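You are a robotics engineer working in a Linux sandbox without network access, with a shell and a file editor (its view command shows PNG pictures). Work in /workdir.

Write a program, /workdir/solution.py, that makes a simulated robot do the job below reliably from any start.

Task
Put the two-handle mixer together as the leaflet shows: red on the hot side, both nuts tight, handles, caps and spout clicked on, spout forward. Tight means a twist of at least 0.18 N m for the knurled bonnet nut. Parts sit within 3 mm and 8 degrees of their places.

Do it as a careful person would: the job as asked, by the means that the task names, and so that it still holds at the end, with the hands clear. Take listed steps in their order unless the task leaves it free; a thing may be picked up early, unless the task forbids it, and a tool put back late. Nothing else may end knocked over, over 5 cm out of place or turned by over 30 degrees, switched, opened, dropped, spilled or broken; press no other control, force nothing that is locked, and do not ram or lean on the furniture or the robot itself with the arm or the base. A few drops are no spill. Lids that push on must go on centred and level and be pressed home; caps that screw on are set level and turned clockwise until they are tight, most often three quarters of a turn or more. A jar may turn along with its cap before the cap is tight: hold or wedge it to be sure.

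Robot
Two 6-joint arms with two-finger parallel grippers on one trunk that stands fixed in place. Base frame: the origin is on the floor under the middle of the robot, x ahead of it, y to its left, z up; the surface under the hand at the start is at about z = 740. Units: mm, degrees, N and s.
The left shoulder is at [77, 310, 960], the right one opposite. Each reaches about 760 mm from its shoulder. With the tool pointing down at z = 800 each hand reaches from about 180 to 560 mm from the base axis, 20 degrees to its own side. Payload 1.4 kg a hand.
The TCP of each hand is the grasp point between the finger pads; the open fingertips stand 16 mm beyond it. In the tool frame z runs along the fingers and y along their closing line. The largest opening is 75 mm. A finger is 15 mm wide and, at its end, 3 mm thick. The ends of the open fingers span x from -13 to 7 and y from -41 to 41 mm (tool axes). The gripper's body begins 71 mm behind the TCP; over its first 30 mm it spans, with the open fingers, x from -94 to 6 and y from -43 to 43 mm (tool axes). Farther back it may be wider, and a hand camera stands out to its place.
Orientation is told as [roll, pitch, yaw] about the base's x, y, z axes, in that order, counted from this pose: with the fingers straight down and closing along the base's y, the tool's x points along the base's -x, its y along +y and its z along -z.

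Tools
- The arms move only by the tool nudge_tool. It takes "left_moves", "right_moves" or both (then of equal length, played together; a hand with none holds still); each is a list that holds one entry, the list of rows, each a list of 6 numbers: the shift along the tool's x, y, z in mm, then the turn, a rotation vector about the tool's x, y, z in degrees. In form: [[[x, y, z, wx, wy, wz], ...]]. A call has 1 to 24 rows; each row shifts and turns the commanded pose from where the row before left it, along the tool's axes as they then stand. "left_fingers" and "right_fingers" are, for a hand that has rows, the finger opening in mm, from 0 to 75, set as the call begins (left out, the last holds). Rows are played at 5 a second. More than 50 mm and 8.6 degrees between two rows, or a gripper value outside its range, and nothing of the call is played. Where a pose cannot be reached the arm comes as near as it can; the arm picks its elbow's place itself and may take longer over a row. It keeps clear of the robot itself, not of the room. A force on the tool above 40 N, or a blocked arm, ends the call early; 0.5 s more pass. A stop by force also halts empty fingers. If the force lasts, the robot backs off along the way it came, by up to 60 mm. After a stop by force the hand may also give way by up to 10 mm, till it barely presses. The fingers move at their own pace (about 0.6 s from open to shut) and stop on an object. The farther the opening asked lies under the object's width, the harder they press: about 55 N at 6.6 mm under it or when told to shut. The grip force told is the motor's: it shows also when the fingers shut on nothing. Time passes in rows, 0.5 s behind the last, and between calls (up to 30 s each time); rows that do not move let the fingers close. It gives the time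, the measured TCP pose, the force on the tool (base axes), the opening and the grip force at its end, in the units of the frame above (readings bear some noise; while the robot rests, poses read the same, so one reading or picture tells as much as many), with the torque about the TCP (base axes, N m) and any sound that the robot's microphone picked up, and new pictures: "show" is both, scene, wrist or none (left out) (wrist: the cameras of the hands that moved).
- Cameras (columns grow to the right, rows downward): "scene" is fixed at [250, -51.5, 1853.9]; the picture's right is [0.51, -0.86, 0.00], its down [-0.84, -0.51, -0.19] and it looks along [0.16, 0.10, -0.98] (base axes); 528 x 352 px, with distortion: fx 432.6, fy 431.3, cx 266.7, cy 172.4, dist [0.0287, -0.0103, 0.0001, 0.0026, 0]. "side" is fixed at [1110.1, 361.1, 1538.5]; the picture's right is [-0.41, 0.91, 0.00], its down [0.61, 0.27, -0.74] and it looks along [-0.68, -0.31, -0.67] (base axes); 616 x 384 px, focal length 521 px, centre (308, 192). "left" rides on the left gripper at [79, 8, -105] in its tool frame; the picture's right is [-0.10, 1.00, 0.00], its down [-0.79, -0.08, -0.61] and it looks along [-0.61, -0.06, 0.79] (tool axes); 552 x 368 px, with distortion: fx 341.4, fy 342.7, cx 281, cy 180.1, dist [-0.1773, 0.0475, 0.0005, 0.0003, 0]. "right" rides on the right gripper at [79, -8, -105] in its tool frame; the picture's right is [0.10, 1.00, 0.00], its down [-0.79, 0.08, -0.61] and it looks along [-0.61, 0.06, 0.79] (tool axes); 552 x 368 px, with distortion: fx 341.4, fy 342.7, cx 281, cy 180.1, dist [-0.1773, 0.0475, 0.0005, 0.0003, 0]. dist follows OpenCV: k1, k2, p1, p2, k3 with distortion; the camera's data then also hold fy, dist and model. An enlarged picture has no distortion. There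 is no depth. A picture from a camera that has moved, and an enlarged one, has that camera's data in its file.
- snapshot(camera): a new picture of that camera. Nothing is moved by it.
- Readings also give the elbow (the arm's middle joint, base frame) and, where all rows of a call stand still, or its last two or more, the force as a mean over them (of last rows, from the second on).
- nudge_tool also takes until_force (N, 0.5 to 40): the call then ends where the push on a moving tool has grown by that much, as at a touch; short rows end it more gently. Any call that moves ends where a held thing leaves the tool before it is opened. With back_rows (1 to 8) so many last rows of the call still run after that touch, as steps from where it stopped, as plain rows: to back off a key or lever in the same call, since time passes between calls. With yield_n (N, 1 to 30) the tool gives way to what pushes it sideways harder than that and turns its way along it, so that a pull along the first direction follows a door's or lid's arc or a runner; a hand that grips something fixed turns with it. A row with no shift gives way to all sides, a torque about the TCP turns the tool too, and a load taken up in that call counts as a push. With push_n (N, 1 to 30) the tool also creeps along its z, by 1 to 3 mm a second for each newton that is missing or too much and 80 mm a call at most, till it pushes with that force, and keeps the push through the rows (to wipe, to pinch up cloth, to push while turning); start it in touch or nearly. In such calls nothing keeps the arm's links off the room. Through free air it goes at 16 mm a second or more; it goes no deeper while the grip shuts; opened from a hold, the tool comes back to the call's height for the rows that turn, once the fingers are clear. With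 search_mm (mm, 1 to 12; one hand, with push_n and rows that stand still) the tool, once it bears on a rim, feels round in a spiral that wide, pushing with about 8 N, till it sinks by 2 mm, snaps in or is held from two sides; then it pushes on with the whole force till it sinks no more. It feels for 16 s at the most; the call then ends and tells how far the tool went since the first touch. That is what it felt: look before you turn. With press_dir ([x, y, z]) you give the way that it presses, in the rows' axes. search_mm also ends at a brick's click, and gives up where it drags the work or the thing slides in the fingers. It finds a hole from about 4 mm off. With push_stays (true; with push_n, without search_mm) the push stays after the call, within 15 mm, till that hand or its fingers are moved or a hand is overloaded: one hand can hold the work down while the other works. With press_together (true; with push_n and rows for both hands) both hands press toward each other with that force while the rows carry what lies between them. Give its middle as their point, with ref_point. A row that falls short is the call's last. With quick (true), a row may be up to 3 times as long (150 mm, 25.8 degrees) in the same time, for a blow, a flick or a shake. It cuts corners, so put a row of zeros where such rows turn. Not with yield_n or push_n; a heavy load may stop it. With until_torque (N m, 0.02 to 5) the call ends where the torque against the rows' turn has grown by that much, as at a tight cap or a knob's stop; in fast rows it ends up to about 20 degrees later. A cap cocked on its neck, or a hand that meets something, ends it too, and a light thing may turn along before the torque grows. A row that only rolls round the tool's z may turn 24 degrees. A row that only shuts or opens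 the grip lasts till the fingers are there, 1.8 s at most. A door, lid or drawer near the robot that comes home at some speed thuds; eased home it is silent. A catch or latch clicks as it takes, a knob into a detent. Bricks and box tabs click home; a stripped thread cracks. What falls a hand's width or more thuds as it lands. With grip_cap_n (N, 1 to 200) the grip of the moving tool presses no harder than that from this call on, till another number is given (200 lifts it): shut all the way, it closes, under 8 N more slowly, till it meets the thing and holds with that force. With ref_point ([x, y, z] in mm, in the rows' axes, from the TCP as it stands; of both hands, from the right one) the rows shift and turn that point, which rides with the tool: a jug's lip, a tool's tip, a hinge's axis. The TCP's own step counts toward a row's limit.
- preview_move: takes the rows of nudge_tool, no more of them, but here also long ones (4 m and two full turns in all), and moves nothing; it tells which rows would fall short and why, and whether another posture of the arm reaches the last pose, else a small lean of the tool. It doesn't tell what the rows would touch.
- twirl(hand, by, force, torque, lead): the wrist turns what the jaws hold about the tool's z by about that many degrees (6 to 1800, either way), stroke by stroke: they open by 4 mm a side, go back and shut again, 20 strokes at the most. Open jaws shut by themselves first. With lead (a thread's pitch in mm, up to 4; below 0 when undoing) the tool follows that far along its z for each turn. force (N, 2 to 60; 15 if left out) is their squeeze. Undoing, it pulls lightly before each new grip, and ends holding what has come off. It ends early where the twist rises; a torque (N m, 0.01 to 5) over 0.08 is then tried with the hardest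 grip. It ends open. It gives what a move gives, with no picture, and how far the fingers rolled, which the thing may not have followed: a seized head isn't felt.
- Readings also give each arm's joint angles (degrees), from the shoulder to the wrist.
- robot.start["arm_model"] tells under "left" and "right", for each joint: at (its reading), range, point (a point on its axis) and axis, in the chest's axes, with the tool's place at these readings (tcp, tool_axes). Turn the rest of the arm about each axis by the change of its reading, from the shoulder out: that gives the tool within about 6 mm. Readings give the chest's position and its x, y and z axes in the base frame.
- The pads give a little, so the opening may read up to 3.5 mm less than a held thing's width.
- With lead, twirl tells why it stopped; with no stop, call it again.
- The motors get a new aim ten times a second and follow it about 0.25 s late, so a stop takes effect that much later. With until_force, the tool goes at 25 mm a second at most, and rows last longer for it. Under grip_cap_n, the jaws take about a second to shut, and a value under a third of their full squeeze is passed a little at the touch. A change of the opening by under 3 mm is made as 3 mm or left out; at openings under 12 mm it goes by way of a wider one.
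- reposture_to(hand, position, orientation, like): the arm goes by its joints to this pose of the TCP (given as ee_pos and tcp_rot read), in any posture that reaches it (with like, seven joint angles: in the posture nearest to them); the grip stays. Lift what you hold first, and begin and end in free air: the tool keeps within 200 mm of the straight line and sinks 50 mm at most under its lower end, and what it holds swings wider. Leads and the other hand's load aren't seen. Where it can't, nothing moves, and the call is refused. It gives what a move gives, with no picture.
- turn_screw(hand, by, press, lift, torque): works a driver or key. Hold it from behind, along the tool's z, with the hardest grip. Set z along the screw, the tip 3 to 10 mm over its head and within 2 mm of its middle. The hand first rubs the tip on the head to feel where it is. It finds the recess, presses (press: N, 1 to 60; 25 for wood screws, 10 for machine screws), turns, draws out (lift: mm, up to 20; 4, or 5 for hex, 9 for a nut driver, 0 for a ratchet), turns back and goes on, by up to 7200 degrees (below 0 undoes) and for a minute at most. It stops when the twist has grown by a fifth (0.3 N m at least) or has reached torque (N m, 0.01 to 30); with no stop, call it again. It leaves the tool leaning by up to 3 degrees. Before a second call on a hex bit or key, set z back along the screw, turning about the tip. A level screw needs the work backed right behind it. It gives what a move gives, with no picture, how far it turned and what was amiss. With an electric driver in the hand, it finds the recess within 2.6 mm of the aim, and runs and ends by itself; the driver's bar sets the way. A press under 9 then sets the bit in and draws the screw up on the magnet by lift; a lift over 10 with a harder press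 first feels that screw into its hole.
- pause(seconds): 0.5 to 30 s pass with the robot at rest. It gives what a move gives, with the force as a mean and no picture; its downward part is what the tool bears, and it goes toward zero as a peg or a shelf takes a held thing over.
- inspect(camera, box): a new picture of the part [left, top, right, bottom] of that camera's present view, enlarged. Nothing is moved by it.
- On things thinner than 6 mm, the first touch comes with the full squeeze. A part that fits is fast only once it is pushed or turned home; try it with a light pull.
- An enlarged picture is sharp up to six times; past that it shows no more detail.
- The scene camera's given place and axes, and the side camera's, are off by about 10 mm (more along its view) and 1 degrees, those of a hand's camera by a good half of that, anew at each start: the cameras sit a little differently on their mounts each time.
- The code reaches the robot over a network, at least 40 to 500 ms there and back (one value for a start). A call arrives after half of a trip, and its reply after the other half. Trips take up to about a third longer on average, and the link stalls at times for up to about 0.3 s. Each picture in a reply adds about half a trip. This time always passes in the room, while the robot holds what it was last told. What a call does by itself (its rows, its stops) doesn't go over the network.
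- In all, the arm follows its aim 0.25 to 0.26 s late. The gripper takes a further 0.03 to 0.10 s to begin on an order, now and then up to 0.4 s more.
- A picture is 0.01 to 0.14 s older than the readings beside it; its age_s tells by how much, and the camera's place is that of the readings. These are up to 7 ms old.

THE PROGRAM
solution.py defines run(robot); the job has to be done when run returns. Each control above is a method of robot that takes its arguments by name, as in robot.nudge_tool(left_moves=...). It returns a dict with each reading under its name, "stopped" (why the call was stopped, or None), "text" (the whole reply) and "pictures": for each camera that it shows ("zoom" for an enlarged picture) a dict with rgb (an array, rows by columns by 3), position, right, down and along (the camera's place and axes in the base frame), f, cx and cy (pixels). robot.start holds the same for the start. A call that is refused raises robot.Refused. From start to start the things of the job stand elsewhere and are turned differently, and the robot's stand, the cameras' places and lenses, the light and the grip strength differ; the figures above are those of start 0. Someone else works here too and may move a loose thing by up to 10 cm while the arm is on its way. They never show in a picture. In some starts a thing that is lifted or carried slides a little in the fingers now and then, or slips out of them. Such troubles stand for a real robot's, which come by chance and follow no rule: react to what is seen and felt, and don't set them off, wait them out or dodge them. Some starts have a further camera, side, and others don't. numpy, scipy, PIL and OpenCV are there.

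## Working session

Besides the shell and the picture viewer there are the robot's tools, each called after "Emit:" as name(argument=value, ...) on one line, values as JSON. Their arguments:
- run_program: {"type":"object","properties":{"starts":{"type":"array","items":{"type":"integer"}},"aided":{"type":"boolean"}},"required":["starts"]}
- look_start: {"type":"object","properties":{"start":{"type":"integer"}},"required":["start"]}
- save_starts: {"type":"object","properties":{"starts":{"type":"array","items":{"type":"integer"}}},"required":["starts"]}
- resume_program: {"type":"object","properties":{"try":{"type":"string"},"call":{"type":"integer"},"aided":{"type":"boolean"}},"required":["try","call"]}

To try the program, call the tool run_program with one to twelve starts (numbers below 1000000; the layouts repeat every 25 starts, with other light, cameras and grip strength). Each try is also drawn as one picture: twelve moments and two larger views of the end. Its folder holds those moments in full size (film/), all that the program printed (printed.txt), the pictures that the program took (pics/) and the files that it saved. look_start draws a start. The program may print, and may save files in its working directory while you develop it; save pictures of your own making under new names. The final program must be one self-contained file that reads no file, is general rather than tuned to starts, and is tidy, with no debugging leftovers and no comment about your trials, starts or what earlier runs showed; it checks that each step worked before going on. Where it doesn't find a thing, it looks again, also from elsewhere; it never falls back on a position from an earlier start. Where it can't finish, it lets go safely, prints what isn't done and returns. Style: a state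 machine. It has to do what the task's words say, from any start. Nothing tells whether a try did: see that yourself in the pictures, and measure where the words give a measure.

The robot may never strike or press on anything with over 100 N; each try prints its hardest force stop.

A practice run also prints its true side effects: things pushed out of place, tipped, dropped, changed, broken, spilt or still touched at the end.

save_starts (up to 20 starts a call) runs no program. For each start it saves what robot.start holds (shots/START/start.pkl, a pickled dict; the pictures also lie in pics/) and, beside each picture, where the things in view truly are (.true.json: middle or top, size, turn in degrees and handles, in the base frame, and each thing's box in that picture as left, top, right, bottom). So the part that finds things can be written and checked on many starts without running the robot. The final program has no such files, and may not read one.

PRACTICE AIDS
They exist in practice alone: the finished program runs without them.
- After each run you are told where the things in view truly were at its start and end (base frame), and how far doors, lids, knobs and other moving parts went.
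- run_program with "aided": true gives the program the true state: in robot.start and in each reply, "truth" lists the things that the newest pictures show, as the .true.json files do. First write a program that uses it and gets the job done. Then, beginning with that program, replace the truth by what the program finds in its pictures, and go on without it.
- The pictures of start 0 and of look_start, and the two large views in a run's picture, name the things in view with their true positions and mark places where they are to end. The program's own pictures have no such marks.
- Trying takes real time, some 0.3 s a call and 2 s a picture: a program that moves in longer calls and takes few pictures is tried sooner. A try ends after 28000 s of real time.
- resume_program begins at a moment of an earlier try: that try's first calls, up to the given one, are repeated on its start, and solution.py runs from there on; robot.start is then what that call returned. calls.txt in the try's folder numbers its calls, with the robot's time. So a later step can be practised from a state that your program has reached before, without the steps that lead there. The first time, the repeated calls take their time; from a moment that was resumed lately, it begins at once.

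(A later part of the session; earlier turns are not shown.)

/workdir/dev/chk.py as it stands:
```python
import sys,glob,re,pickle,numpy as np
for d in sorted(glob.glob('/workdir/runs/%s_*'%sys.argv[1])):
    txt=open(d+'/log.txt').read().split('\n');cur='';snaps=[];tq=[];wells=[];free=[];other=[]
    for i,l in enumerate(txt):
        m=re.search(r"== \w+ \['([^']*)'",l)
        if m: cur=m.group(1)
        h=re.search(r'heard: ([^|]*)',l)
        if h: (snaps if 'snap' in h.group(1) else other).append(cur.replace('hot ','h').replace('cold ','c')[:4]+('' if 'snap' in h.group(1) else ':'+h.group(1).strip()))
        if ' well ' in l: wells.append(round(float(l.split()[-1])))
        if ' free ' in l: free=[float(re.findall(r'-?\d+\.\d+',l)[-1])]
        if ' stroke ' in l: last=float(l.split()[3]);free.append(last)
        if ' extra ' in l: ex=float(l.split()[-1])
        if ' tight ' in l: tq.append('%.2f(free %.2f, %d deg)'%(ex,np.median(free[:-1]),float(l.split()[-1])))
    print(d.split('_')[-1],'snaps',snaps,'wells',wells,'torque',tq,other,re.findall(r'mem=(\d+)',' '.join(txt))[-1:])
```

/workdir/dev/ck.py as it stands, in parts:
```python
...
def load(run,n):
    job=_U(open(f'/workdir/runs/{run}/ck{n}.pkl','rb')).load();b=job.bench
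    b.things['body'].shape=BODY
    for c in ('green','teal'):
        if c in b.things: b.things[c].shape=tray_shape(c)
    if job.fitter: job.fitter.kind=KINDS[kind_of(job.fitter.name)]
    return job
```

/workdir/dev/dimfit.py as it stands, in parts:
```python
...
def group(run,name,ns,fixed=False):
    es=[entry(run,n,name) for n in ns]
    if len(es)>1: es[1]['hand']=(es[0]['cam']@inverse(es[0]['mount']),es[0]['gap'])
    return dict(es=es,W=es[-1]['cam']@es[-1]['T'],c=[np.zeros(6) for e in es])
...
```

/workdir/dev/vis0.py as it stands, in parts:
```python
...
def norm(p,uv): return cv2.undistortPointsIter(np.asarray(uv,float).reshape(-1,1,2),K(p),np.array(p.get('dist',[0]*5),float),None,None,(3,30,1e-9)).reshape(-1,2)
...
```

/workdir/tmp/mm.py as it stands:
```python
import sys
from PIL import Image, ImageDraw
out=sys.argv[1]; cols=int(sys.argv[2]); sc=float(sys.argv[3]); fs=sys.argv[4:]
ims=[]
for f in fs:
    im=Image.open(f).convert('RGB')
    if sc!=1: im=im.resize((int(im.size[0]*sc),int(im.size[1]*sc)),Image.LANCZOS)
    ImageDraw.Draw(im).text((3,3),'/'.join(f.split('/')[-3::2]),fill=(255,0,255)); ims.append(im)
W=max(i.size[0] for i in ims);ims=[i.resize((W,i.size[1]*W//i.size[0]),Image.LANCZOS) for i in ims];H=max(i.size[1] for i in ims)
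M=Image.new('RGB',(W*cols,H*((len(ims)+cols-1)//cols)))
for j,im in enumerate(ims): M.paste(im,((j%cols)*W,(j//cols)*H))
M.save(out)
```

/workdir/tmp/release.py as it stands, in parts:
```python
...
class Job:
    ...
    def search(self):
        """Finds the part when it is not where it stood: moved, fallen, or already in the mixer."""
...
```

Emit:
run_program(starts=[100,103,104,107,109,113,116,117,118,120])

```text
start 100: the program ran to its end; ended at 1499 s after 1183 calls; force stops 0; side effects: none; picture: runs/045_start100/film.png
truly, at the start (base frame, mm): faucet body middle [537.0, -52.0, 783.0], turned -128.0 degrees; rubber seat middle [442.0, 146.0, 749.0], turned -10.0 degrees; hot cartridge middle [600.0, 230.0, 775.0], turned -90.0 degrees; cover bell middle [525.0, 290.0, 768.0], turned -90.0 degrees; rubber seat middle [445.0, -380.0, 749.0], turned -90.0 degrees; cold cartridge middle [600.0, -315.0, 775.0], turned -90.0 degrees; cover bell middle [525.0, -260.0, 768.0], turned -90.0 degrees; drain lift rod middle [600.0, 160.0, 794.0], turned -90.0 degrees; knurled bonnet nut middle [441.0, 205.0, 752.0], turned 18.0 degrees; red banded handle middle [529.0, 220.0, 759.0], turned 28.0 degrees; hot index cap middle [459.0, 366.0, 748.0], turned 37.0 degrees; knurled bonnet nut middle [383.0, -313.0, 748.0], turned 151.0 degrees; blue banded handle middle [525.0, -340.0, 759.0], turned -90.0 degrees; cold index cap middle [465.0, -280.0, 752.0], turned 140.0 degrees; faucet spout middle [564.0, -385.0, 801.0], turned -90.0 degrees; faucet fittings tray middle [525.0, -320.0, 754.0], turned -90.0 degrees
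truly, at the end (base frame, mm): faucet body middle [298.0, -4.0, 783.0], turned -94.0 degrees; rubber seat middle [303.0, 73.0, 797.0], turned 21.0 degrees; hot cartridge middle [303.0, 72.0, 833.0], turned -133.0 degrees; cover bell middle [303.0, 72.0, 816.0], turned -134.0 degrees; rubber seat middle [293.0, -79.0, 797.0], turned 16.0 degrees; cold cartridge middle [292.0, -80.0, 833.0], turned -43.0 degrees; cover bell middle [293.0, -80.0, 816.0], turned -43.0 degrees; drain lift rod middle [320.0, -5.0, 842.0], turned -109.0 degrees; knurled bonnet nut middle [303.0, 72.0, 827.0], turned -5.0 degrees; red banded handle middle [303.0, 72.0, 864.0], turned -28.0 degrees; hot index cap middle [303.0, 72.0, 881.0], turned -81.0 degrees; knurled bonnet nut middle [293.0, -79.0, 827.0], turned -171.0 degrees; blue banded handle middle [292.0, -80.0, 864.0], turned -119.0 degrees; cold index cap middle [292.0, -80.0, 881.0], turned -173.0 degrees; faucet spout middle [263.0, -1.0, 850.0], turned -94.0 degrees; faucet fittings tray middle [521.0, -319.0, 754.0], turned -91.0 degrees
The mixer is put together.
calls 1183 real 3447 s cpu 202

start 103: the program ran to its end; ended at 2135 s after 1185 calls; force stops 0; side effects: none; picture: runs/045_start103/film.png
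truly, at the start (base frame, mm): faucet body middle [544.0, 4.0, 783.0], turned -119.0 degrees; rubber seat middle [378.0, 278.0, 745.0], turned -34.0 degrees; hot cartridge middle [600.0, 280.0, 775.0], turned -90.0 degrees; cover bell middle [525.0, 340.0, 768.0], turned -90.0 degrees; rubber seat middle [445.0, -330.0, 749.0], turned -90.0 degrees; cold cartridge middle [600.0, -265.0, 775.0], turned -90.0 degrees; cover bell middle [525.0, -210.0, 768.0], turned -90.0 degrees; drain lift rod middle [600.0, 210.0, 794.0], turned -90.0 degrees; knurled bonnet nut middle [375.0, 220.0, 748.0], turned 0.0 degrees; red banded handle middle [477.0, 245.0, 759.0], turned 153.0 degrees; hot index cap middle [290.0, 350.0, 748.0], turned 129.0 degrees; knurled bonnet nut middle [389.0, -168.0, 748.0], turned 163.0 degrees; blue banded handle middle [525.0, -290.0, 759.0], turned -90.0 degrees; cold index cap middle [457.0, -241.0, 752.0], turned 37.0 degrees; faucet spout middle [564.0, -335.0, 801.0], turned -90.0 degrees; faucet tray middle [525.0, 280.0, 754.0], turned -90.0 degrees
truly, at the end (base frame, mm): faucet body middle [306.0, 9.0, 783.0], turned -94.0 degrees; rubber seat middle [310.0, 85.0, 797.0], turned -78.0 degrees; hot cartridge middle [311.0, 84.0, 833.0], turned -134.0 degrees; cover bell middle [310.0, 85.0, 816.0], turned -134.0 degrees; rubber seat middle [301.0, -68.0, 797.0], turned -89.0 degrees; cold cartridge middle [301.0, -67.0, 833.0], turned -44.0 degrees; cover bell middle [301.0, -67.0, 816.0], turned -58.0 degrees; drain lift rod middle [329.0, 7.0, 842.0], turned -109.0 degrees; knurled bonnet nut middle [311.0, 85.0, 827.0], turned -37.0 degrees; red banded handle middle [311.0, 84.0, 864.0], turned 124.0 degrees; hot index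 cap middle [311.0, 84.0, 881.0], turned 70.0 degrees; knurled bonnet nut middle [301.0, -67.0, 827.0], turned -158.0 degrees; blue banded handle middle [301.0, -67.0, 864.0], turned -119.0 degrees; cold index cap middle [301.0, -67.0, 881.0], turned 69.0 degrees; faucet spout middle [271.0, 11.0, 850.0], turned -94.0 degrees; faucet fittings tray middle [522.0, -270.0, 754.0], turned -91.0 degrees
The mixer is put together.
calls 1185 real 4282 s cpu 181

start 104: the program ran to its end; ended at 1455 s after 1170 calls; force stops 0; side effects: none; picture: runs/045_start104/film.png
truly, at the start (base frame, mm): faucet body middle [508.0, -144.0, 783.0], turned 15.0 degrees; rubber seat middle [505.0, 190.0, 749.0], turned 108.0 degrees; hot cartridge middle [600.0, 180.0, 775.0], turned -90.0 degrees; cover bell middle [525.0, 240.0, 768.0], turned -90.0 degrees; rubber seat middle [445.0, -430.0, 749.0], turned -90.0 degrees; cold cartridge middle [600.0, -365.0, 775.0], turned -90.0 degrees; cover bell middle [525.0, -310.0, 768.0], turned -90.0 degrees; drain lift rod middle [600.0, 110.0, 794.0], turned -90.0 degrees; knurled bonnet nut middle [289.0, 105.0, 748.0], turned -28.0 degrees; red banded handle middle [498.0, 118.0, 759.0], turned 121.0 degrees; hot index cap middle [336.0, 259.0, 748.0], turned 42.0 degrees; knurled bonnet nut middle [444.0, -336.0, 752.0], turned -78.0 degrees; blue banded handle middle [525.0, -390.0, 759.0], turned -90.0 degrees; cold index cap middle [380.0, -325.0, 748.0], turned -26.0 degrees; faucet spout middle [564.0, -435.0, 801.0], turned -90.0 degrees; faucet fittings tray middle [525.0, -370.0, 754.0], turned -90.0 degrees
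truly, at the end (base frame, mm): faucet body middle [305.0, -67.0, 783.0], turned -87.0 degrees; hot cartridge middle [301.0, 9.0, 833.0], turned -123.0 degrees; cover bell middle [300.0, 10.0, 816.0], turned -137.0 degrees; rubber seat middle [308.0, -142.0, 797.0], turned 2.0 degrees; cold cartridge middle [308.0, -142.0, 833.0], turned -56.0 degrees; cover bell middle [308.0, -142.0, 816.0], turned -57.0 degrees; drain lift rod middle [326.0, -64.0, 842.0], turned -104.0 degrees; knurled bonnet nut middle [301.0, 9.0, 827.0], turned -41.0 degrees; red banded handle middle [301.0, 9.0, 864.0], turned 74.0 degrees; hot index cap middle [301.0, 9.0, 881.0], turned 9.0 degrees; knurled bonnet nut middle [308.0, -143.0, 827.0], turned -23.0 degrees; blue banded handle middle [308.0, -142.0, 864.0], turned -132.0 degrees; cold index cap middle [308.0, -142.0, 881.0], turned 7.0 degrees; faucet spout middle [270.0, -68.0, 850.0], turned -87.0 degrees; faucet fittings tray middle [522.0, -368.0, 754.0], turned -90.0 degrees
The mixer is put together.
calls 1170 real 3303 s cpu 194

start 107: the program ran to its end; ended at 2006 s after 1232 calls; force stops 0; side effects: none; picture: runs/045_start107/film.png
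truly, at the start (base frame, mm): faucet body middle [519.0, -95.0, 783.0], turned 18.0 degrees; rubber seat middle [425.0, 136.0, 749.0], turned 63.0 degrees; hot cartridge middle [600.0, 180.0, 775.0], turned -90.0 degrees; cover bell middle [525.0, 240.0, 768.0], turned -90.0 degrees; rubber seat middle [445.0, -430.0, 749.0], turned -90.0 degrees; cold cartridge middle [600.0, -365.0, 775.0], turned -90.0 degrees; cover bell middle [525.0, -310.0, 768.0], turned -90.0 degrees; drain lift rod middle [600.0, 110.0, 794.0], turned -90.0 degrees; knurled bonnet nut middle [382.0, 61.0, 748.0], turned 120.0 degrees; red banded handle middle [531.0, 92.0, 759.0], turned -70.0 degrees; hot index cap middle [330.0, 312.0, 748.0], turned 46.0 degrees; knurled bonnet nut middle [450.0, -370.0, 752.0], turned -90.0 degrees; blue banded handle middle [525.0, -390.0, 759.0], turned -90.0 degrees; cold index cap middle [384.0, -348.0, 748.0], turned -13.0 degrees; faucet spout middle [564.0, -435.0, 801.0], turned -90.0 degrees; faucet fittings tray middle [525.0, -370.0, 754.0], turned -90.0 degrees
truly, at the end (base frame, mm): faucet body middle [274.0, -1.0, 783.0], turned -88.0 degrees; rubber seat middle [271.0, 75.0, 797.0], turned 13.0 degrees; hot cartridge middle [272.0, 75.0, 833.0], turned -125.0 degrees; cover bell middle [271.0, 76.0, 816.0], turned -138.0 degrees; cold cartridge middle [276.0, -76.0, 833.0], turned -48.0 degrees; cover bell middle [277.0, -76.0, 816.0], turned -49.0 degrees; drain lift rod middle [295.0, 2.0, 842.0], turned -94.0 degrees; knurled bonnet nut middle [271.0, 75.0, 827.0], turned 128.0 degrees; red banded handle middle [272.0, 75.0, 864.0], turned -120.0 degrees; hot index cap middle [272.0, 75.0, 881.0], turned -3.0 degrees;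 knurled bonnet nut middle [276.0, -77.0, 827.0], turned -43.0 degrees; blue banded handle middle [276.0, -76.0, 864.0], turned -124.0 degrees; cold index cap middle [276.0, -76.0, 881.0], turned 44.0 degrees; faucet spout middle [239.0, -2.0, 850.0], turned -88.0 degrees; faucet fittings tray middle [523.0, -369.0, 754.0], turned -90.0 degrees
Trouble: the hot handle is not where it was.
The mixer is put together.
calls 1232 real 4106 s cpu 207

start 109: the program ran to its end; ended at 1524 s after 1216 calls; force stops 0; side effects: none; picture: runs/045_start109/film.png
truly, at the start (base frame, mm): faucet body middle [538.0, -135.0, 783.0], turned -10.0 degrees; rubber seat middle [439.0, 48.0, 745.0], turned 68.0 degrees; hot cartridge middle [614.0, 189.0, 775.0], turned -88.0 degrees; cover bell middle [538.0, 247.0, 768.0], turned -88.0 degrees; rubber seat middle [444.0, -411.0, 749.0], turned -91.0 degrees; cold cartridge middle [600.0, -349.0, 775.0], turned -91.0 degrees; cover bell middle [526.0, -293.0, 768.0], turned -91.0 degrees; drain lift rod middle [616.0, 119.0, 794.0], turned -88.0 degrees; knurled bonnet nut middle [377.0, 40.0, 748.0], turned 4.0 degrees; red banded handle middle [495.0, 46.0, 755.0], turned 178.0 degrees; hot index cap middle [330.0, 215.0, 748.0], turned -95.0 degrees; knurled bonnet nut middle [465.0, -330.0, 752.0], turned -1.0 degrees; blue banded handle middle [525.0, -373.0, 759.0], turned -91.0 degrees; cold index cap middle [450.0, -273.0, 752.0], turned -117.0 degrees; faucet spout middle [563.0, -418.0, 801.0], turned -91.0 degrees; faucet fittings tray middle [525.0, -353.0, 754.0], turned -91.0 degrees
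truly, at the end (base frame, mm): faucet body middle [277.0, -44.0, 783.0], turned -87.0 degrees; rubber seat middle [273.0, 32.0, 797.0], turned 79.0 degrees; hot cartridge middle [273.0, 32.0, 833.0], turned -127.0 degrees; cover bell middle [273.0, 32.0, 816.0], turned -144.0 degrees; rubber seat middle [280.0, -120.0, 797.0], turned 21.0 degrees; cold cartridge middle [281.0, -120.0, 833.0], turned -48.0 degrees; cover bell middle [281.0, -120.0, 816.0], turned -49.0 degrees; drain lift rod middle [300.0, -45.0, 842.0], turned -101.0 degrees; knurled bonnet nut middle [273.0, 31.0, 827.0], turned -48.0 degrees; red banded handle middle [273.0, 32.0, 864.0], turned -179.0 degrees; hot index cap middle [273.0, 32.0, 881.0], turned -137.0 degrees; knurled bonnet nut middle [280.0, -120.0, 827.0], turned 63.0 degrees; blue banded handle middle [281.0, -120.0, 864.0], turned -122.0 degrees; cold index cap middle [281.0, -120.0, 881.0], turned -119.0 degrees; faucet spout middle [242.0, -47.0, 850.0], turned -86.0 degrees; faucet fittings tray middle [523.0, -351.0, 754.0], turned -91.0 degrees
Trouble: the hot nut is not where it was.
The mixer is put together.
calls 1216 real 3405 s cpu 200

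start 113: the program ran to its end; ended at 1785 s after 1205 calls; force stops 0; side effects: none; picture: runs/045_start113/film.png
truly, at the start (base frame, mm): faucet body middle [495.0, -61.0, 783.0], turned -92.0 degrees; rubber seat middle [411.0, 88.0, 745.0], turned 178.0 degrees; hot cartridge middle [600.0, 230.0, 775.0], turned -90.0 degrees; cover bell middle [525.0, 290.0, 768.0], turned -90.0 degrees; rubber seat middle [445.0, -380.0, 749.0], turned -90.0 degrees; cold cartridge middle [600.0, -315.0, 775.0], turned -90.0 degrees; cover bell middle [525.0, -260.0, 768.0], turned -90.0 degrees; drain lift rod middle [600.0, 160.0, 794.0], turned -90.0 degrees; knurled bonnet nut middle [450.0, 230.0, 752.0], turned -90.0 degrees; red banded handle middle [462.0, 161.0, 759.0], turned -120.0 degrees; hot index cap middle [247.0, 269.0, 748.0], turned 120.0 degrees; knurled bonnet nut middle [434.0, -268.0, 752.0], turned 83.0 degrees; blue banded handle middle [525.0, -340.0, 759.0], turned -90.0 degrees; cold index cap middle [382.0, -216.0, 748.0], turned -17.0 degrees; faucet spout middle [564.0, -385.0, 801.0], turned -90.0 degrees; faucet fittings tray middle [525.0, -320.0, 754.0], turned -90.0 degrees
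truly, at the end (base frame, mm): faucet body middle [305.0, 2.0, 783.0], turned -102.0 degrees; rubber seat middle [320.0, 75.0, 797.0], turned -179.0 degrees; hot cartridge middle [321.0, 76.0, 833.0], turned -118.0 degrees; cover bell middle [320.0, 77.0, 816.0], turned -133.0 degrees; rubber seat middle [288.0, -72.0, 797.0], turned 23.0 degrees; cold cartridge middle [289.0, -72.0, 833.0], turned -43.0 degrees; cover bell middle [288.0, -73.0, 816.0], turned -43.0 degrees; drain lift rod middle [327.0, -5.0, 842.0], turned -109.0 degrees; knurled bonnet nut middle [321.0, 76.0, 827.0], turned -153.0 degrees; red banded handle middle [321.0, 76.0, 864.0], turned -106.0 degrees; hot index cap middle [321.0, 76.0, 881.0], turned 137.0 degrees; knurled bonnet nut middle [288.0, -73.0, 827.0], turned 120.0 degrees; blue banded handle middle [289.0, -72.0, 864.0], turned -117.0 degrees; cold index cap middle [289.0, -72.0, 881.0], turned 16.0 degrees; faucet spout middle [271.0, 9.0, 850.0], turned -102.0 degrees; faucet fittings tray middle [522.0, -319.0, 754.0], turned -91.0 degrees
Trouble: the left hand was stopped on its way.
Trouble: the left hand was stopped on its way.
The mixer is put together.
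calls 1205 real 3972 s cpu 215

start 116: the program ran to its end; ended at 1711 s after 1205 calls; force stops 0; side effects: none; picture: runs/045_start116/film.png
truly, at the start (base frame, mm): faucet body middle [553.0, -110.0, 783.0], turned -147.0 degrees; rubber seat middle [474.0, 152.0, 749.0], turned -43.0 degrees; hot cartridge middle [650.0, 180.0, 775.0], turned -90.0 degrees; cover bell middle [575.0, 240.0, 768.0], turned -90.0 degrees; rubber seat middle [478.0, -419.0, 749.0], turned -94.0 degrees; cold cartridge middle [637.0, -365.0, 775.0], turned -94.0 degrees; cover bell middle [566.0, -305.0, 768.0], turned -94.0 degrees; drain lift rod middle [650.0, 110.0, 794.0], turned -90.0 degrees; knurled bonnet nut middle [427.0, 76.0, 748.0], turned 133.0 degrees; red banded handle middle [510.0, 48.0, 755.0], turned -7.0 degrees; hot index cap middle [417.0, 304.0, 748.0], turned 18.0 degrees; knurled bonnet nut middle [487.0, -359.0, 752.0], turned -94.0 degrees; blue banded handle middle [561.0, -384.0, 759.0], turned -94.0 degrees; cold index cap middle [499.0, -267.0, 752.0], turned 49.0 degrees; faucet spout middle [596.0, -432.0, 801.0], turned -94.0 degrees; faucet fittings tray middle [562.0, -365.0, 754.0], turned -94.0 degrees
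truly, at the end (base frame, mm): faucet body middle [278.0, -26.0, 783.0], turned -91.0 degrees; rubber seat middle [279.0, 50.0, 797.0], turned -95.0 degrees; hot cartridge middle [279.0, 50.0, 833.0], turned -127.0 degrees; cover bell middle [279.0, 50.0, 816.0], turned -142.0 degrees; rubber seat middle [276.0, -102.0, 797.0], turned 13.0 degrees; cold cartridge middle [276.0, -101.0, 833.0], turned -47.0 degrees; cover bell middle [277.0, -102.0, 816.0], turned -49.0 degrees; drain lift rod middle [301.0, -26.0, 842.0], turned -96.0 degrees; knurled bonnet nut middle [279.0, 50.0, 827.0], turned 105.0 degrees; red banded handle middle [279.0, 50.0, 864.0], turned 31.0 degrees; hot index cap middle [279.0, 50.0, 881.0], turned -36.0 degrees; knurled bonnet nut middle [277.0, -102.0, 827.0], turned -53.0 degrees; blue banded handle middle [276.0, -101.0, 864.0], turned -120.0 degrees; cold index cap middle [276.0, -101.0, 881.0], turned 8.0 degrees; faucet spout middle [243.0, -25.0, 850.0], turned -91.0 degrees; faucet fittings tray middle [558.0, -362.0, 754.0], turned -94.0 degrees
The mixer is put together.
calls 1205 real 3693 s cpu 196

start 117: the program ran to its end; ended at 1626 s after 1188 calls; force stops 0; side effects: none; picture: runs/045_start117/film.png
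truly, at the start (base frame, mm): faucet body middle [500.0, 67.0, 783.0], turned -85.0 degrees; rubber seat middle [382.0, 187.0, 745.0], turned 121.0 degrees; hot cartridge middle [604.0, 335.0, 775.0], turned -93.0 degrees; cover bell middle [533.0, 399.0, 768.0], turned -93.0 degrees; rubber seat middle [445.0, -280.0, 749.0], turned -90.0 degrees; cold cartridge middle [600.0, -215.0, 775.0], turned -90.0 degrees; cover bell middle [525.0, -160.0, 768.0], turned -90.0 degrees; drain lift rod middle [600.0, 265.0, 794.0], turned -93.0 degrees; knurled bonnet nut middle [444.0, 315.0, 752.0], turned 3.0 degrees; red banded handle middle [526.0, 254.0, 759.0], turned -77.0 degrees; hot index cap middle [261.0, 343.0, 748.0], turned 106.0 degrees; knurled bonnet nut middle [380.0, -183.0, 748.0], turned 176.0 degrees; blue banded handle middle [525.0, -240.0, 759.0], turned -90.0 degrees; cold index cap middle [424.0, -125.0, 752.0], turned -31.0 degrees; faucet spout middle [564.0, -285.0, 801.0], turned -90.0 degrees; faucet fittings tray middle [525.0, -220.0, 754.0], turned -90.0 degrees
truly, at the end (base frame, mm): faucet body middle [290.0, 7.0, 783.0], turned -76.0 degrees; rubber seat middle [272.0, 81.0, 797.0], turned 123.0 degrees; hot cartridge middle [272.0, 81.0, 833.0], turned -141.0 degrees; cover bell middle [271.0, 82.0, 816.0], turned -120.0 degrees; cold cartridge middle [307.0, -67.0, 833.0], turned -48.0 degrees; cover bell middle [307.0, -67.0, 816.0], turned -62.0 degrees; drain lift rod middle [312.0, 12.0, 842.0], turned -116.0 degrees; red banded handle middle [272.0, 81.0, 864.0], turned -49.0 degrees; hot index cap middle [272.0, 81.0, 881.0], turned 14.0 degrees; knurled bonnet nut middle [308.0, -67.0, 827.0], turned 171.0 degrees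; blue banded handle middle [307.0, -67.0, 864.0], turned -121.0 degrees; cold index cap middle [307.0, -67.0, 881.0], turned -17.0 degrees; faucet spout middle [256.0, -1.0, 850.0], turned -76.0 degrees; faucet tray middle [529.0, 340.0, 754.0], turned -94.0 degrees; faucet fittings tray middle [523.0, -220.0, 754.0], turned -90.0 degrees
Trouble: the hot seat is not where it was.
Trouble: the left hand was stopped on its way.
The mixer is put together.
calls 1188 real 3528 s cpu 217

start 118: the program ran to its end; ended at 1663 s after 1182 calls; force stops 0; side effects: none; picture: runs/045_start118/film.png
truly, at the start (base frame, mm): faucet body middle [517.0, 10.0, 783.0], turned -95.0 degrees; rubber seat middle [394.0, 147.0, 745.0], turned -125.0 degrees; hot cartridge middle [613.0, 286.0, 775.0], turned -90.0 degrees; cover bell middle [539.0, 346.0, 768.0], turned -90.0 degrees; rubber seat middle [445.0, -330.0, 749.0], turned -90.0 degrees; cold cartridge middle [600.0, -265.0, 775.0], turned -90.0 degrees; cover bell middle [525.0, -210.0, 768.0], turned -90.0 degrees; drain lift rod middle [613.0, 216.0, 794.0], turned -90.0 degrees; knurled bonnet nut middle [441.0, 274.0, 752.0], turned 127.0 degrees; red banded handle middle [556.0, 199.0, 759.0], turned 116.0 degrees; hot index cap middle [288.0, 326.0, 748.0], turned -94.0 degrees; knurled bonnet nut middle [342.0, -133.0, 748.0], turned 101.0 degrees; blue banded handle middle [525.0, -290.0, 759.0], turned -90.0 degrees; cold index cap middle [425.0, -276.0, 752.0], turned 86.0 degrees; faucet spout middle [564.0, -335.0, 801.0], turned -90.0 degrees; faucet fittings tray middle [525.0, -270.0, 754.0], turned -90.0 degrees
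truly, at the end (base frame, mm): faucet body middle [282.0, 35.0, 783.0], turned -92.0 degrees; rubber seat middle [284.0, 110.0, 797.0], turned -146.0 degrees; hot cartridge middle [285.0, 110.0, 833.0], turned -133.0 degrees; cover bell middle [285.0, 111.0, 816.0], turned -132.0 degrees; rubber seat middle [279.0, -41.0, 797.0], turned 18.0 degrees; cold cartridge middle [279.0, -41.0, 833.0], turned -43.0 degrees; cover bell middle [279.0, -42.0, 816.0], turned -56.0 degrees; drain lift rod middle [305.0, 32.0, 842.0], turned -107.0 degrees; knurled bonnet nut middle [284.0, 111.0, 827.0], turned 76.0 degrees; red banded handle middle [285.0, 110.0, 864.0], turned 59.0 degrees; hot index cap middle [285.0, 110.0, 881.0], turned 178.0 degrees; knurled bonnet nut middle [279.0, -41.0, 827.0], turned 114.0 degrees; blue banded handle middle [279.0, -41.0, 864.0], turned -117.0 degrees; cold index cap middle [279.0, -41.0, 881.0], turned 134.0 degrees; faucet spout middle [247.0, 36.0, 850.0], turned -92.0 degrees; faucet fittings tray middle [523.0, -270.0, 754.0], turned -90.0 degrees
Trouble: the hot seat is not seen to be in its place.
The mixer is put together.
calls 1182 real 3548 s cpu 206

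start 120: the program ran to its end; ended at 1884 s after 1247 calls; force stops 0; side effects: none; picture: runs/045_start120/film.png
truly, at the start (base frame, mm): faucet body middle [521.0, -73.0, 783.0], turned 47.0 degrees; rubber seat middle [376.0, 102.0, 745.0], turned -23.0 degrees; hot cartridge middle [600.0, 180.0, 775.0], turned -90.0 degrees; cover bell middle [525.0, 240.0, 768.0], turned -90.0 degrees; rubber seat middle [445.0, -430.0, 749.0], turned -90.0 degrees; cold cartridge middle [600.0, -365.0, 775.0], turned -90.0 degrees; cover bell middle [525.0, -310.0, 768.0], turned -90.0 degrees; drain lift rod middle [600.0, 110.0, 794.0], turned -90.0 degrees; knurled bonnet nut middle [293.0, 200.0, 748.0], turned 154.0 degrees; red banded handle middle [512.0, 154.0, 759.0], turned 81.0 degrees; hot index cap middle [370.0, 236.0, 748.0], turned -109.0 degrees; knurled bonnet nut middle [383.0, -335.0, 748.0], turned 7.0 degrees; blue banded handle middle [525.0, -390.0, 759.0], turned -90.0 degrees; cold index cap middle [466.0, -240.0, 748.0], turned 147.0 degrees; faucet spout middle [564.0, -435.0, 801.0], turned -90.0 degrees; faucet fittings tray middle [525.0, -370.0, 754.0], turned -90.0 degrees
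truly, at the end (base frame, mm): faucet body middle [290.0, -12.0, 783.0], turned -88.0 degrees; rubber seat middle [288.0, 63.0, 797.0], turned -41.0 degrees; hot cartridge middle [288.0, 64.0, 833.0], turned -124.0 degrees; cover bell middle [289.0, 64.0, 816.0], turned -138.0 degrees; rubber seat middle [292.0, -88.0, 797.0], turned 20.0 degrees; cold cartridge middle [292.0, -88.0, 833.0], turned -48.0 degrees; cover bell middle [293.0, -89.0, 816.0], turned -78.0 degrees; drain lift rod middle [312.0, -11.0, 842.0], turned -83.0 degrees; knurled bonnet nut middle [288.0, 64.0, 827.0], turned 173.0 degrees; red banded handle middle [288.0, 64.0, 864.0], turned 60.0 degrees; hot index cap middle [288.0, 64.0, 881.0], turned -143.0 degrees; knurled bonnet nut middle [292.0, -88.0, 827.0], turned 29.0 degrees; blue banded handle middle [292.0, -88.0, 864.0], turned -123.0 degrees; cold index cap middle [292.0, -88.0, 881.0], turned 115.0 degrees; faucet spout middle [256.0, -13.0, 850.0], turned -89.0 degrees; faucet fittings tray middle [522.0, -369.0, 754.0], turned -90.0 degrees
Trouble: the hot nut is not where it was.
Trouble: the right hand was stopped on its way.
The mixer is put together.
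calls 1247 real 3987 s cpu 220
```

```bash
cd /workdir; python3 dev/chk.py 045; for s in 113 117 120 118; do echo "--- $s"; grep -B8 -A3 "^Trouble: the .* \(stopped\|not seen\)" runs/045_start$s/log.txt | cut -c1-260; done
```

```text
start100 snaps ['hhan', 'chan', 'hcap', 'ccap', 'spou'] wells [49, 2, 45, 1] torque ['0.38(free 0.09, 1095 deg)', '0.45(free 0.08, 1090 deg)'] [] ['284']
start103 snaps ['hhan', 'chan', 'hcap', 'ccap', 'spou'] wells [55, 1, 56, 1] torque ['0.43(free 0.08, 1100 deg)', '0.41(free 0.10, 1098 deg)'] [] ['286']
start104 snaps ['hhan', 'chan', 'hcap', 'ccap', 'spou'] wells [52, 1, 63, 1] torque ['0.44(free 0.11, 1091 deg)', '0.41(free 0.07, 1099 deg)'] [] ['282']
start107 snaps ['hhan', 'chan', 'hcap', 'ccap', 'spou'] wells [45, 2, 43, 2] torque ['0.48(free 0.13, 1099 deg)', '0.46(free 0.12, 1106 deg)'] [] ['287']
start109 snaps ['hhan', 'chan', 'hcap', 'ccap', 'spou'] wells [77, 1, 72, 1] torque ['0.46(free 0.10, 1102 deg)', '0.53(free 0.08, 1090 deg)'] [] ['288']
start113 snaps ['hhan', 'chan', 'hcap', 'ccap', 'spou'] wells [52, 2, 49, 1] torque ['0.43(free 0.08, 1099 deg)', '0.38(free 0.08, 1092 deg)'] ['hhan:thud'] ['291']
start116 snaps ['hhan', 'chan', 'hcap', 'ccap', 'spou'] wells [54, 1, 64, 1] torque ['0.38(free 0.07, 1092 deg)', '0.39(free 0.08, 1094 deg)'] [] ['283']
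start117 snaps ['hhan', 'chan', 'hcap', 'ccap', 'spou'] wells [88, 88, 2, 75, 2] torque ['0.43(free 0.07, 1088 deg)', '0.42(free 0.11, 1116 deg)'] [] ['289']
start118 snaps ['hhan', 'chan', 'hcap', 'ccap', 'spou'] wells [7, 6, 6, 4, 13, 4] torque ['0.40(free 0.11, 1091 deg)', '0.41(free 0.09, 1092 deg)'] [] ['321']
start120 snaps ['hhan', 'chan', 'hcap', 'ccap', 'spou'] wells [87, 2, 81, 2] torque ['0.41(free 0.11, 1091 deg)', '0.45(free 0.07, 1104 deg)'] [] ['290']
--- 113
377    settle 0 [-0.9 -0.1  2.8] [0. 0. 0. 0. 0. 0.]
379    settle 1 [-0.8 -0.1 -0.2] [-0.   0.4 -0.3  0.   0.2 -0.1]
380    shut 31.3 50.3
381    lift 5.0 [-0.97 -0.19 -4.56] [ 7.2 -0.9 -2.5]
382    lift 10.0 [-3.61  0.83 -8.17] [ 0.1  0.6 -1.1]
383    lift 15.0 [-0.72 -0.24 -6.67] [ 2.5  0.5 -1.8]
383 == OFFER ['hot nut'] t=525 real=1044 cpu=77 mem=274
   [384] nudge_tool: stopped in row 4 (left hand): the held thing left the tool; the commanded pose is now the measured one
Trouble: the left hand was stopped on its way.
384 == RECOVER ['hot nut'] t=528 real=1049 cpu=77 mem=274
384 == SURVEY ['hot nut'] t=528 real=1049 cpu=77 mem=274
403   see body 0.51 sz:0.51 | sz:0.51 moved [-0.  0.  0.  0.  0.  0.]
--
798    settle 0 [-1.5 -0.6  0.7] [0. 0. 0. 0. 0. 0.]
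801    settle 2 [ 0.5 -0.4 -0. ] [ 0.   0.   0.  -0.6  0.2  0. ]
802    shut 43.2 50.7
803    lift 5.0 [-2.03  0.84 -5.02] [-6.3  2.4 -0.3]
804    lift 10.0 [-1.35  0.47 -7.1 ] [-0.5 -0.7 -1.6]
805    lift 15.0 [-0.57 -0.1  -6.83] [ 9.4 -2.6 -4.6]
805 == OFFER ['hot handle'] t=1208 real=2600 cpu=133 mem=284
   [806] nudge_tool: heard: thud | stopped in row 8 (left hand): the held thing left the tool; the commanded pose is now the measured one
Trouble: the left hand was stopped on its way.
806 == RECOVER ['hot handle'] t=1210 real=2606 cpu=134 mem=284
806 == SURVEY ['hot handle'] t=1210 real=2606 cpu=134 mem=284
825   see body 0.51 sz:0.51 | sz:0.51 moved [ 0. -0.  0.  0.  0. -0.]
--- 117
635    settle 1 [1.  1.  1.4] [-0.2  0.4 -0.2  0.1 -0.2 -0.1]
636    settle 0 [-0.8  0.6 -0.6] [-0.2  0.4 -0.2  0.1 -0.2 -0.1]
637    shut 42.2 27.3
638    lift 5.0 [-3.17  0.08 -4.17] [-1.4 -0.8 -0.8]
639    lift 10.0 [ 0.04  0.79 -5.14] [11.2  2.2 -1.6]
640    lift 15.0 [-2.09  0.13 -8.91] [ 1.  -0.2 -1.9]
640 == OFFER ['hot bell'] t=915 real=1896 cpu=113 mem=285
   [641] nudge_tool: stopped in row 7 (left hand): the held thing left the tool; the commanded pose is now the measured one
Trouble: the left hand was stopped on its way.
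641 == RECOVER ['hot bell'] t=918 real=1901 cpu=114 mem=285
641 == SURVEY ['hot bell'] t=918 real=1901 cpu=114 mem=285
660   see body 0.50 sz:0.50 | sz:0.51 moved [-0. -0.  0.  0.  0. -0.]
--- 120
782    settle 0 [0.1 0.7 1.7] [0. 0. 0. 0. 0. 0.]
784    settle 1 [-0.9  0.3 -0.1] [-0.   0.3 -0.3 -0.   0.   0.1]
785    shut 43.2 26.5
786    lift 5.0 [-1.44  0.19 -3.84] [-2.4 -0.7 -0.6]
787    lift 10.0 [-1.34  0.09 -5.63] [ 2.4 -1.3 -1.8]
788    lift 15.0 [-2.3  -0.3  -7.57] [-0.2  0.  -2.2]
788 == OFFER ['cold bell'] t=1200 real=2441 cpu=131 mem=288
   [789] nudge_tool: stopped in row 4 (right hand): the held thing left the tool; the commanded pose is now the measured one
Trouble: the right hand was stopped on its way.
789 == RECOVER ['cold bell'] t=1202 real=2445 cpu=131 mem=288
789 == SURVEY ['cold bell'] t=1202 real=2445 cpu=131 mem=288
808   see body 0.51 sz:0.51 | sz:0.50 moved [ 0. -0.  0.  0.  0. -0.]
--- 118
216    lower 77.7 [ 0.1  0.1 81.8] [-0.6 -1.4  4.6]
217    lower 74.7 [ 0.2  0.1 81.7] [0. 0. 6.]
218    lower 71.7 [ 0.1  0.1 81.6] [ 0.3 -2.6  7.3]
218 == FASTEN ['hot seat'] t=305 real=575 cpu=59 mem=314
218 == CHECK ['hot seat'] t=305 real=575 cpu=59 mem=314
221   see body 0.53 l:0.53 | l:0.53 moved [ 0. -0.  0.  0.  0. -0.]
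224   see body 0.50 sz:0.50 | sz:0.50 moved [-0.  0.  0.  0.  0.  0.]
224    well (-76, 0) 5.7243633
Trouble: the hot seat is not seen to be in its place.
224 == RECOVER ['hot seat'] t=319 real=595 cpu=60 mem=314
224 == SURVEY ['hot seat'] t=319 real=595 cpu=60 mem=314
241   see body 0.50 sz:0.50 | sz:0.50 moved [-0.  0.  0.  0.  0.  0.]
```

```bash
cd /workdir; grep -n "well\|==\|Trouble\|examine\|guess" runs/045_start118/log.txt | sed -n 1,50p | cut -c1-170; ls runs/045_start118 | grep "_s_body" | head -20; ls runs/045_start118/pics | head -5; ls runs/045_start118/pics | wc -l
```

```text
1:0 == BEGIN ['hot seat'] t=0 real=0 cpu=1 mem=96
2:0 == SURVEY ['hot seat'] t=0 real=1 cpu=1 mem=120
5:17 == STUDY ['hot seat'] t=0 real=20 cpu=6 mem=221
16:28 == SURVEY ['hot seat'] t=52 real=85 cpu=15 mem=221
19:46 == HAUL ['hot seat'] t=57 real=108 cpu=20 mem=269
72:102 == SURVEY ['hot seat'] t=142 real=272 cpu=24 mem=269
75:121 == HAUL ['hot seat'] t=146 real=300 cpu=30 mem=269
87:138 == SURVEY ['hot seat'] t=186 real=352 cpu=33 mem=269
90:156 == STUDY ['hot seat'] t=191 real=383 cpu=39 mem=314
93:159 == SURVEY ['hot seat'] t=216 real=411 cpu=41 mem=314
97:178    well (-76, 0) 6.783138
98:178 == SEARCH ['hot seat'] t=220 real=446 cpu=47 mem=314
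100:179    well (-76, 0) 6.4717016
101:179    guess [374 170] 0.97 0.75 [4, 84, 94, 102, 98, 91, 91]
102:179    guess [286   4] 0.89 0.17 [92, 83, 1, 91, 88, 87, 92]
103:179    guess [314  -4] 0.87 0.17 [100, 93, 90, 86, 89, 90, 93, 2]
104:179    guess [286  26] 0.75 0.13 [87, 90, 7]
105:179    guess [286  56] 0.73 0.11 [88, 87, 88, 90, 89, 94, 1]
114:184    examine [(0, np.float64(0.64)), (4, np.float64(0.65)), (84, np.float64(0.22)), (94, np.float64(0.24)), (102, np.float64(0.32)), (98, np.float64(0.23)), (91, np
115:186 == FETCH ['hot seat'] t=255 real=482 cpu=54 mem=314
126:196 == OFFER ['hot seat'] t=274 real=509 cpu=55 mem=314
130:201 == INSERT ['hot seat'] t=282 real=535 cpu=58 mem=314
140:218 == FASTEN ['hot seat'] t=305 real=575 cpu=59 mem=314
141:218 == CHECK ['hot seat'] t=305 real=575 cpu=59 mem=314
144:224    well (-76, 0) 5.7243633
145:Trouble: the hot seat is not seen to be in its place.
146:224 == RECOVER ['hot seat'] t=319 real=595 cpu=60 mem=314
147:224 == SURVEY ['hot seat'] t=319 real=595 cpu=60 mem=314
150:241 == SEARCH ['hot seat'] t=319 real=611 cpu=64 mem=321
152:242    well (-76, 0) 4.445407
153:242 == ADVANCE ['hot seat'] t=319 real=615 cpu=65 mem=321
154:242 == SURVEY ['cold seat'] t=319 real=615 cpu=65 mem=321
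158:260    well (76, 0) 12.907497
159:260 == FETCH ['cold seat'] t=319 real=637 cpu=69 mem=321
175:271 == OFFER ['cold seat'] t=356 real=663 cpu=70 mem=321
179:276 == INSERT ['cold seat'] t=367 real=691 cpu=72 mem=321
190:290 == FASTEN ['cold seat'] t=385 real=724 cpu=74 mem=321
191:290 == CHECK ['cold seat'] t=385 real=724 cpu=74 mem=321
194:296    well (76, 0) 4.0951133
195:296 == ADVANCE ['cold seat'] t=400 real=744 cpu=75 mem=321
196:296 == SURVEY ['hot cartridge'] t=400 real=744 cpu=75 mem=321
199:313 == FETCH ['hot cartridge'] t=400 real=757 cpu=77 mem=321
211:325 == OFFER ['hot cartridge'] t=428 real=789 cpu=78 mem=321
215:330 == INSERT ['hot cartridge'] t=437 real=812 cpu=80 mem=321
230:349 == FASTEN ['hot cartridge'] t=461 real=854 cpu=80 mem=321
231:349 == CHECK ['hot cartridge'] t=461 real=854 cpu=80 mem=321
236:354 == ADVANCE ['hot cartridge'] t=467 real=867 cpu=82 mem=321
237:354 == SURVEY ['cold cartridge'] t=467 real=867 cpu=82 mem=321
240:373 == FETCH ['cold cartridge'] t=476 real=891 cpu=84 mem=321
252:384 == OFFER ['cold cartridge'] t=502 real=920 cpu=85 mem=321
v0017_s_body.jpg
v0046_s_body.jpg
v0121_s_body.jpg
v0156_s_body.jpg
v0177_s_body.jpg
v0178_s_body.jpg
v0179_s_body.jpg
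v0224_s_body.jpg
v0241_s_body.jpg
v0242_s_body.jpg
v0259_s_body.jpg
v0260_s_body.jpg
v0296_s_body.jpg
v0313_s_body.jpg
v0373_s_body.jpg
v0433_s_body.jpg
v0556_s_body.jpg
v0676_s_body.jpg
v0746_s_body.jpg
v0815_s_body.jpg
000_left.json
000_left.png
000_right.json
000_right.png
000_scene.json
1034
```

```bash
cd /workdir; for d in runs/03[3-9]_* runs/04*; do w=$(grep " well " $d/log.txt 2>/dev/null | awk '{printf "%d ", $NF}'); [ -n "$w" ] && echo "$d $w"; done | column -c 200
```

```text
bash: column: command not found
```

```bash
cd /workdir; for d in runs/03[3-9]_* runs/04*; do w=$(grep " well " $d/log.txt 2>/dev/null | awk '{printf "%d ", $NF}'); [ -n "$w" ] && echo -n "${d#runs/}: $w| "; done; echo; cd runs/045_start118; python3 ../../tmp/mm.py ../../tmp/a.png 2 0.9 v0178_s_body.jpg v0296_s_body.jpg ../045_start117/$(ls ../045_start117 | grep _s_body | sed -n 5p) v0221_l_body.jpg
```

```text
039_start15: 59 0 56 57 57 1 | 039_start2: 71 71 2 79 3 | 039_start24: 65 64 66 65 64 65 66 66 66 66 | 039_start5: 60 60 62 61 1 67 1 | 040_start26: 59 0 45 0 | 040_start27: 54 0 51 0 | 040_start30: 50 1 68 2 | 040_start36: 81 5 65 2 | 040_start37: 36 1 42 1 | 040_start39: 57 1 66 35 | 040_start40: 45 0 50 0 | 040_start44: 57 1 71 1 | 040_start48: 63 1 58 1 | 040_start49: 46 46 0 54 1 | 041_start24: 64 65 64 2 53 1 | 041_start5: 58 2 78 2 | 041_start74: 48 1 50 1 | 041_start99: 46 2 61 2 | 042_start31: 39 0 39 1 | 042_start33: 85 2 74 74 1 | 042_start35: 42 1 61 0 | 042_start51: 13 4 14 3 | 042_start52: 70 2 57 0 | 042_start61: 50 1 51 0 | 042_start64: 67 1 51 1 | 042_start65: 63 2 64 1 | 042_start69: 50 1 75 3 | 042_start73: 51 1 52 1 | 045_start100: 48 2 44 1 | 045_start103: 54 1 56 0 | 045_start104: 51 0 62 0 | 045_start107: 45 1 43 1 | 045_start109: 76 1 72 0 | 045_start113: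 51 1 48 1 | 045_start116: 53 1 64 0 | 045_start117: 88 87 1 74 2 | 045_start118: 6 6 5 4 12 4 | 045_start120: 86 2 80 1 | 
```

View /workdir/tmp/a.png

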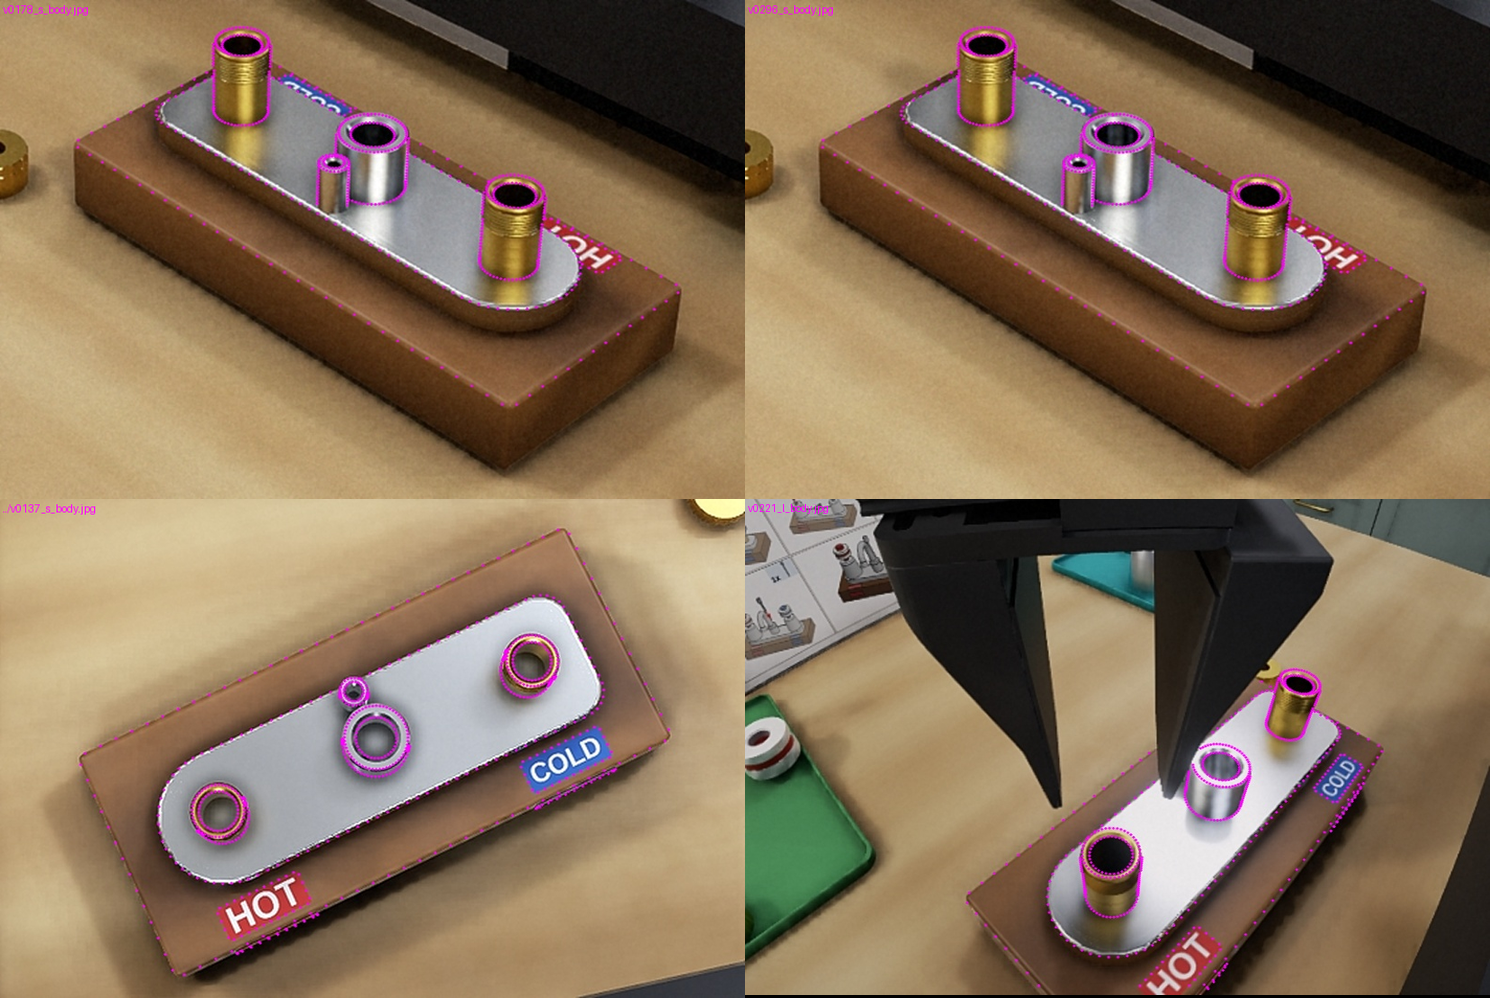

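```bash
cd /workdir; python3 - <<'E'
import json,glob,numpy as np
seen={}
for f in sorted(glob.glob('runs/*/pics/000_scene.json'))+sorted(glob.glob('shots/*/pics/*scene.json')):
    import re
    m=re.search(r'start(\d+)|shots/(\d+)',f);n=int(m.group(1) or m.group(2))
    j=json.load(open(f))
    seen[n]=j
print(list(j.keys()))
for n in sorted(seen):
    p=np.array(seen[n]['position']);d=p-[300,0,826];print(n,p.round(),round(np.degrees(np.arccos(d[2]/np.linalg.norm(d)))),end=' | ')
E
```

```text
['position', 'right', 'down', 'along', 'f', 'cx', 'cy', 'fy', 'dist', 'model', 'age_s']
0 [ 250.  -52. 1854.] 4 | 1 [ 157.   93. 1820.] 10 | 2 [ 608.   88. 1841.] 18 | 3 [ 655.    7. 1858.] 19 | 4 [ 310.  -49. 1873.] 3 | 5 [ 525.  131. 1875.] 14 | 6 [ 538.  123. 1846.] 15 | 7 [ 222. -148. 1846.] 9 | 8 [ 221.  287. 1810.] 17 | 9 [ 260.  -98. 1861.] 6 | 10 [ 219.  254. 1788.] 15 | 11 [ 249.  -41. 1856.] 4 | 12 [ 712.   61. 1790.] 23 | 13 [  51. -125. 2161.] 12 | 14 [ 242.   36. 1858.] 4 | 15 [ 111. -111. 1804.] 13 | 16 [ 420.   30. 1893.] 7 | 17 [ 743.  248. 2128.] 21 | 18 [ 458.  136. 1870.] 11 | 19 [ 200.  115. 1832.] 9 | 20 [ 186. -230. 1780.] 15 | 21 [ 215. -164. 1844.] 10 | 22 [ 246. -162. 1838.] 10 | 23 [ 601.   23. 1868.] 16 | 24 [ 442.   24. 1825.] 8 | 26 [ 238.  124. 1836.] 8 | 27 [ 105.  128. 2148.] 10 | 30 [ 243. -186. 1837.] 11 | 31 [  92.   98. 1800.] 13 | 33 [ 213.    2. 1845.] 5 | 35 [ 232.  274. 1785.] 16 | 36 [ 221.  183. 1834.] 11 | 37 [ 262.  258. 1822.] 15 | 39 [ 243. -209. 1801.] 13 | 40 [ 580.   62. 1875.] 15 | 44 [ 628. -219. 2167.] 16 | 48 [ 636.  -92. 1862.] 19 | 49 [  53.  289. 2135.] 16 | 51 [1183.  -31. 1573.] 50 | 52 [ 228.   86. 1843.] 6 | 61 [ 623.   21. 1870.] 17 | 64 [ 453.  130. 1873.] 11 | 65 [ 604.   10. 1871.] 16 | 69 [ 204. -111. 1844.] 8 | 73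 [ 178. -267. 1809.] 17 | 74 [ 541. -124. 1811.] 15 | 99 [ 186. -129. 1771.] 10 | 100 [ 150.   46. 1822.] 9 | 103 [ 551.   14. 1850.] 14 | 104 [ 142. -113. 1827.] 11 | 107 [ 190. -232. 1825.] 14 | 109 [ 348.  -43. 1879.] 3 | 113 [  98. -125. 1797.] 14 | 116 [ 534.  104. 1887.] 14 | 117 [ 190.   38. 1846.] 7 | 118 [ 987.  620. 1448.] 56 | 120 [ 235.    8. 1848.] 4 | 
```

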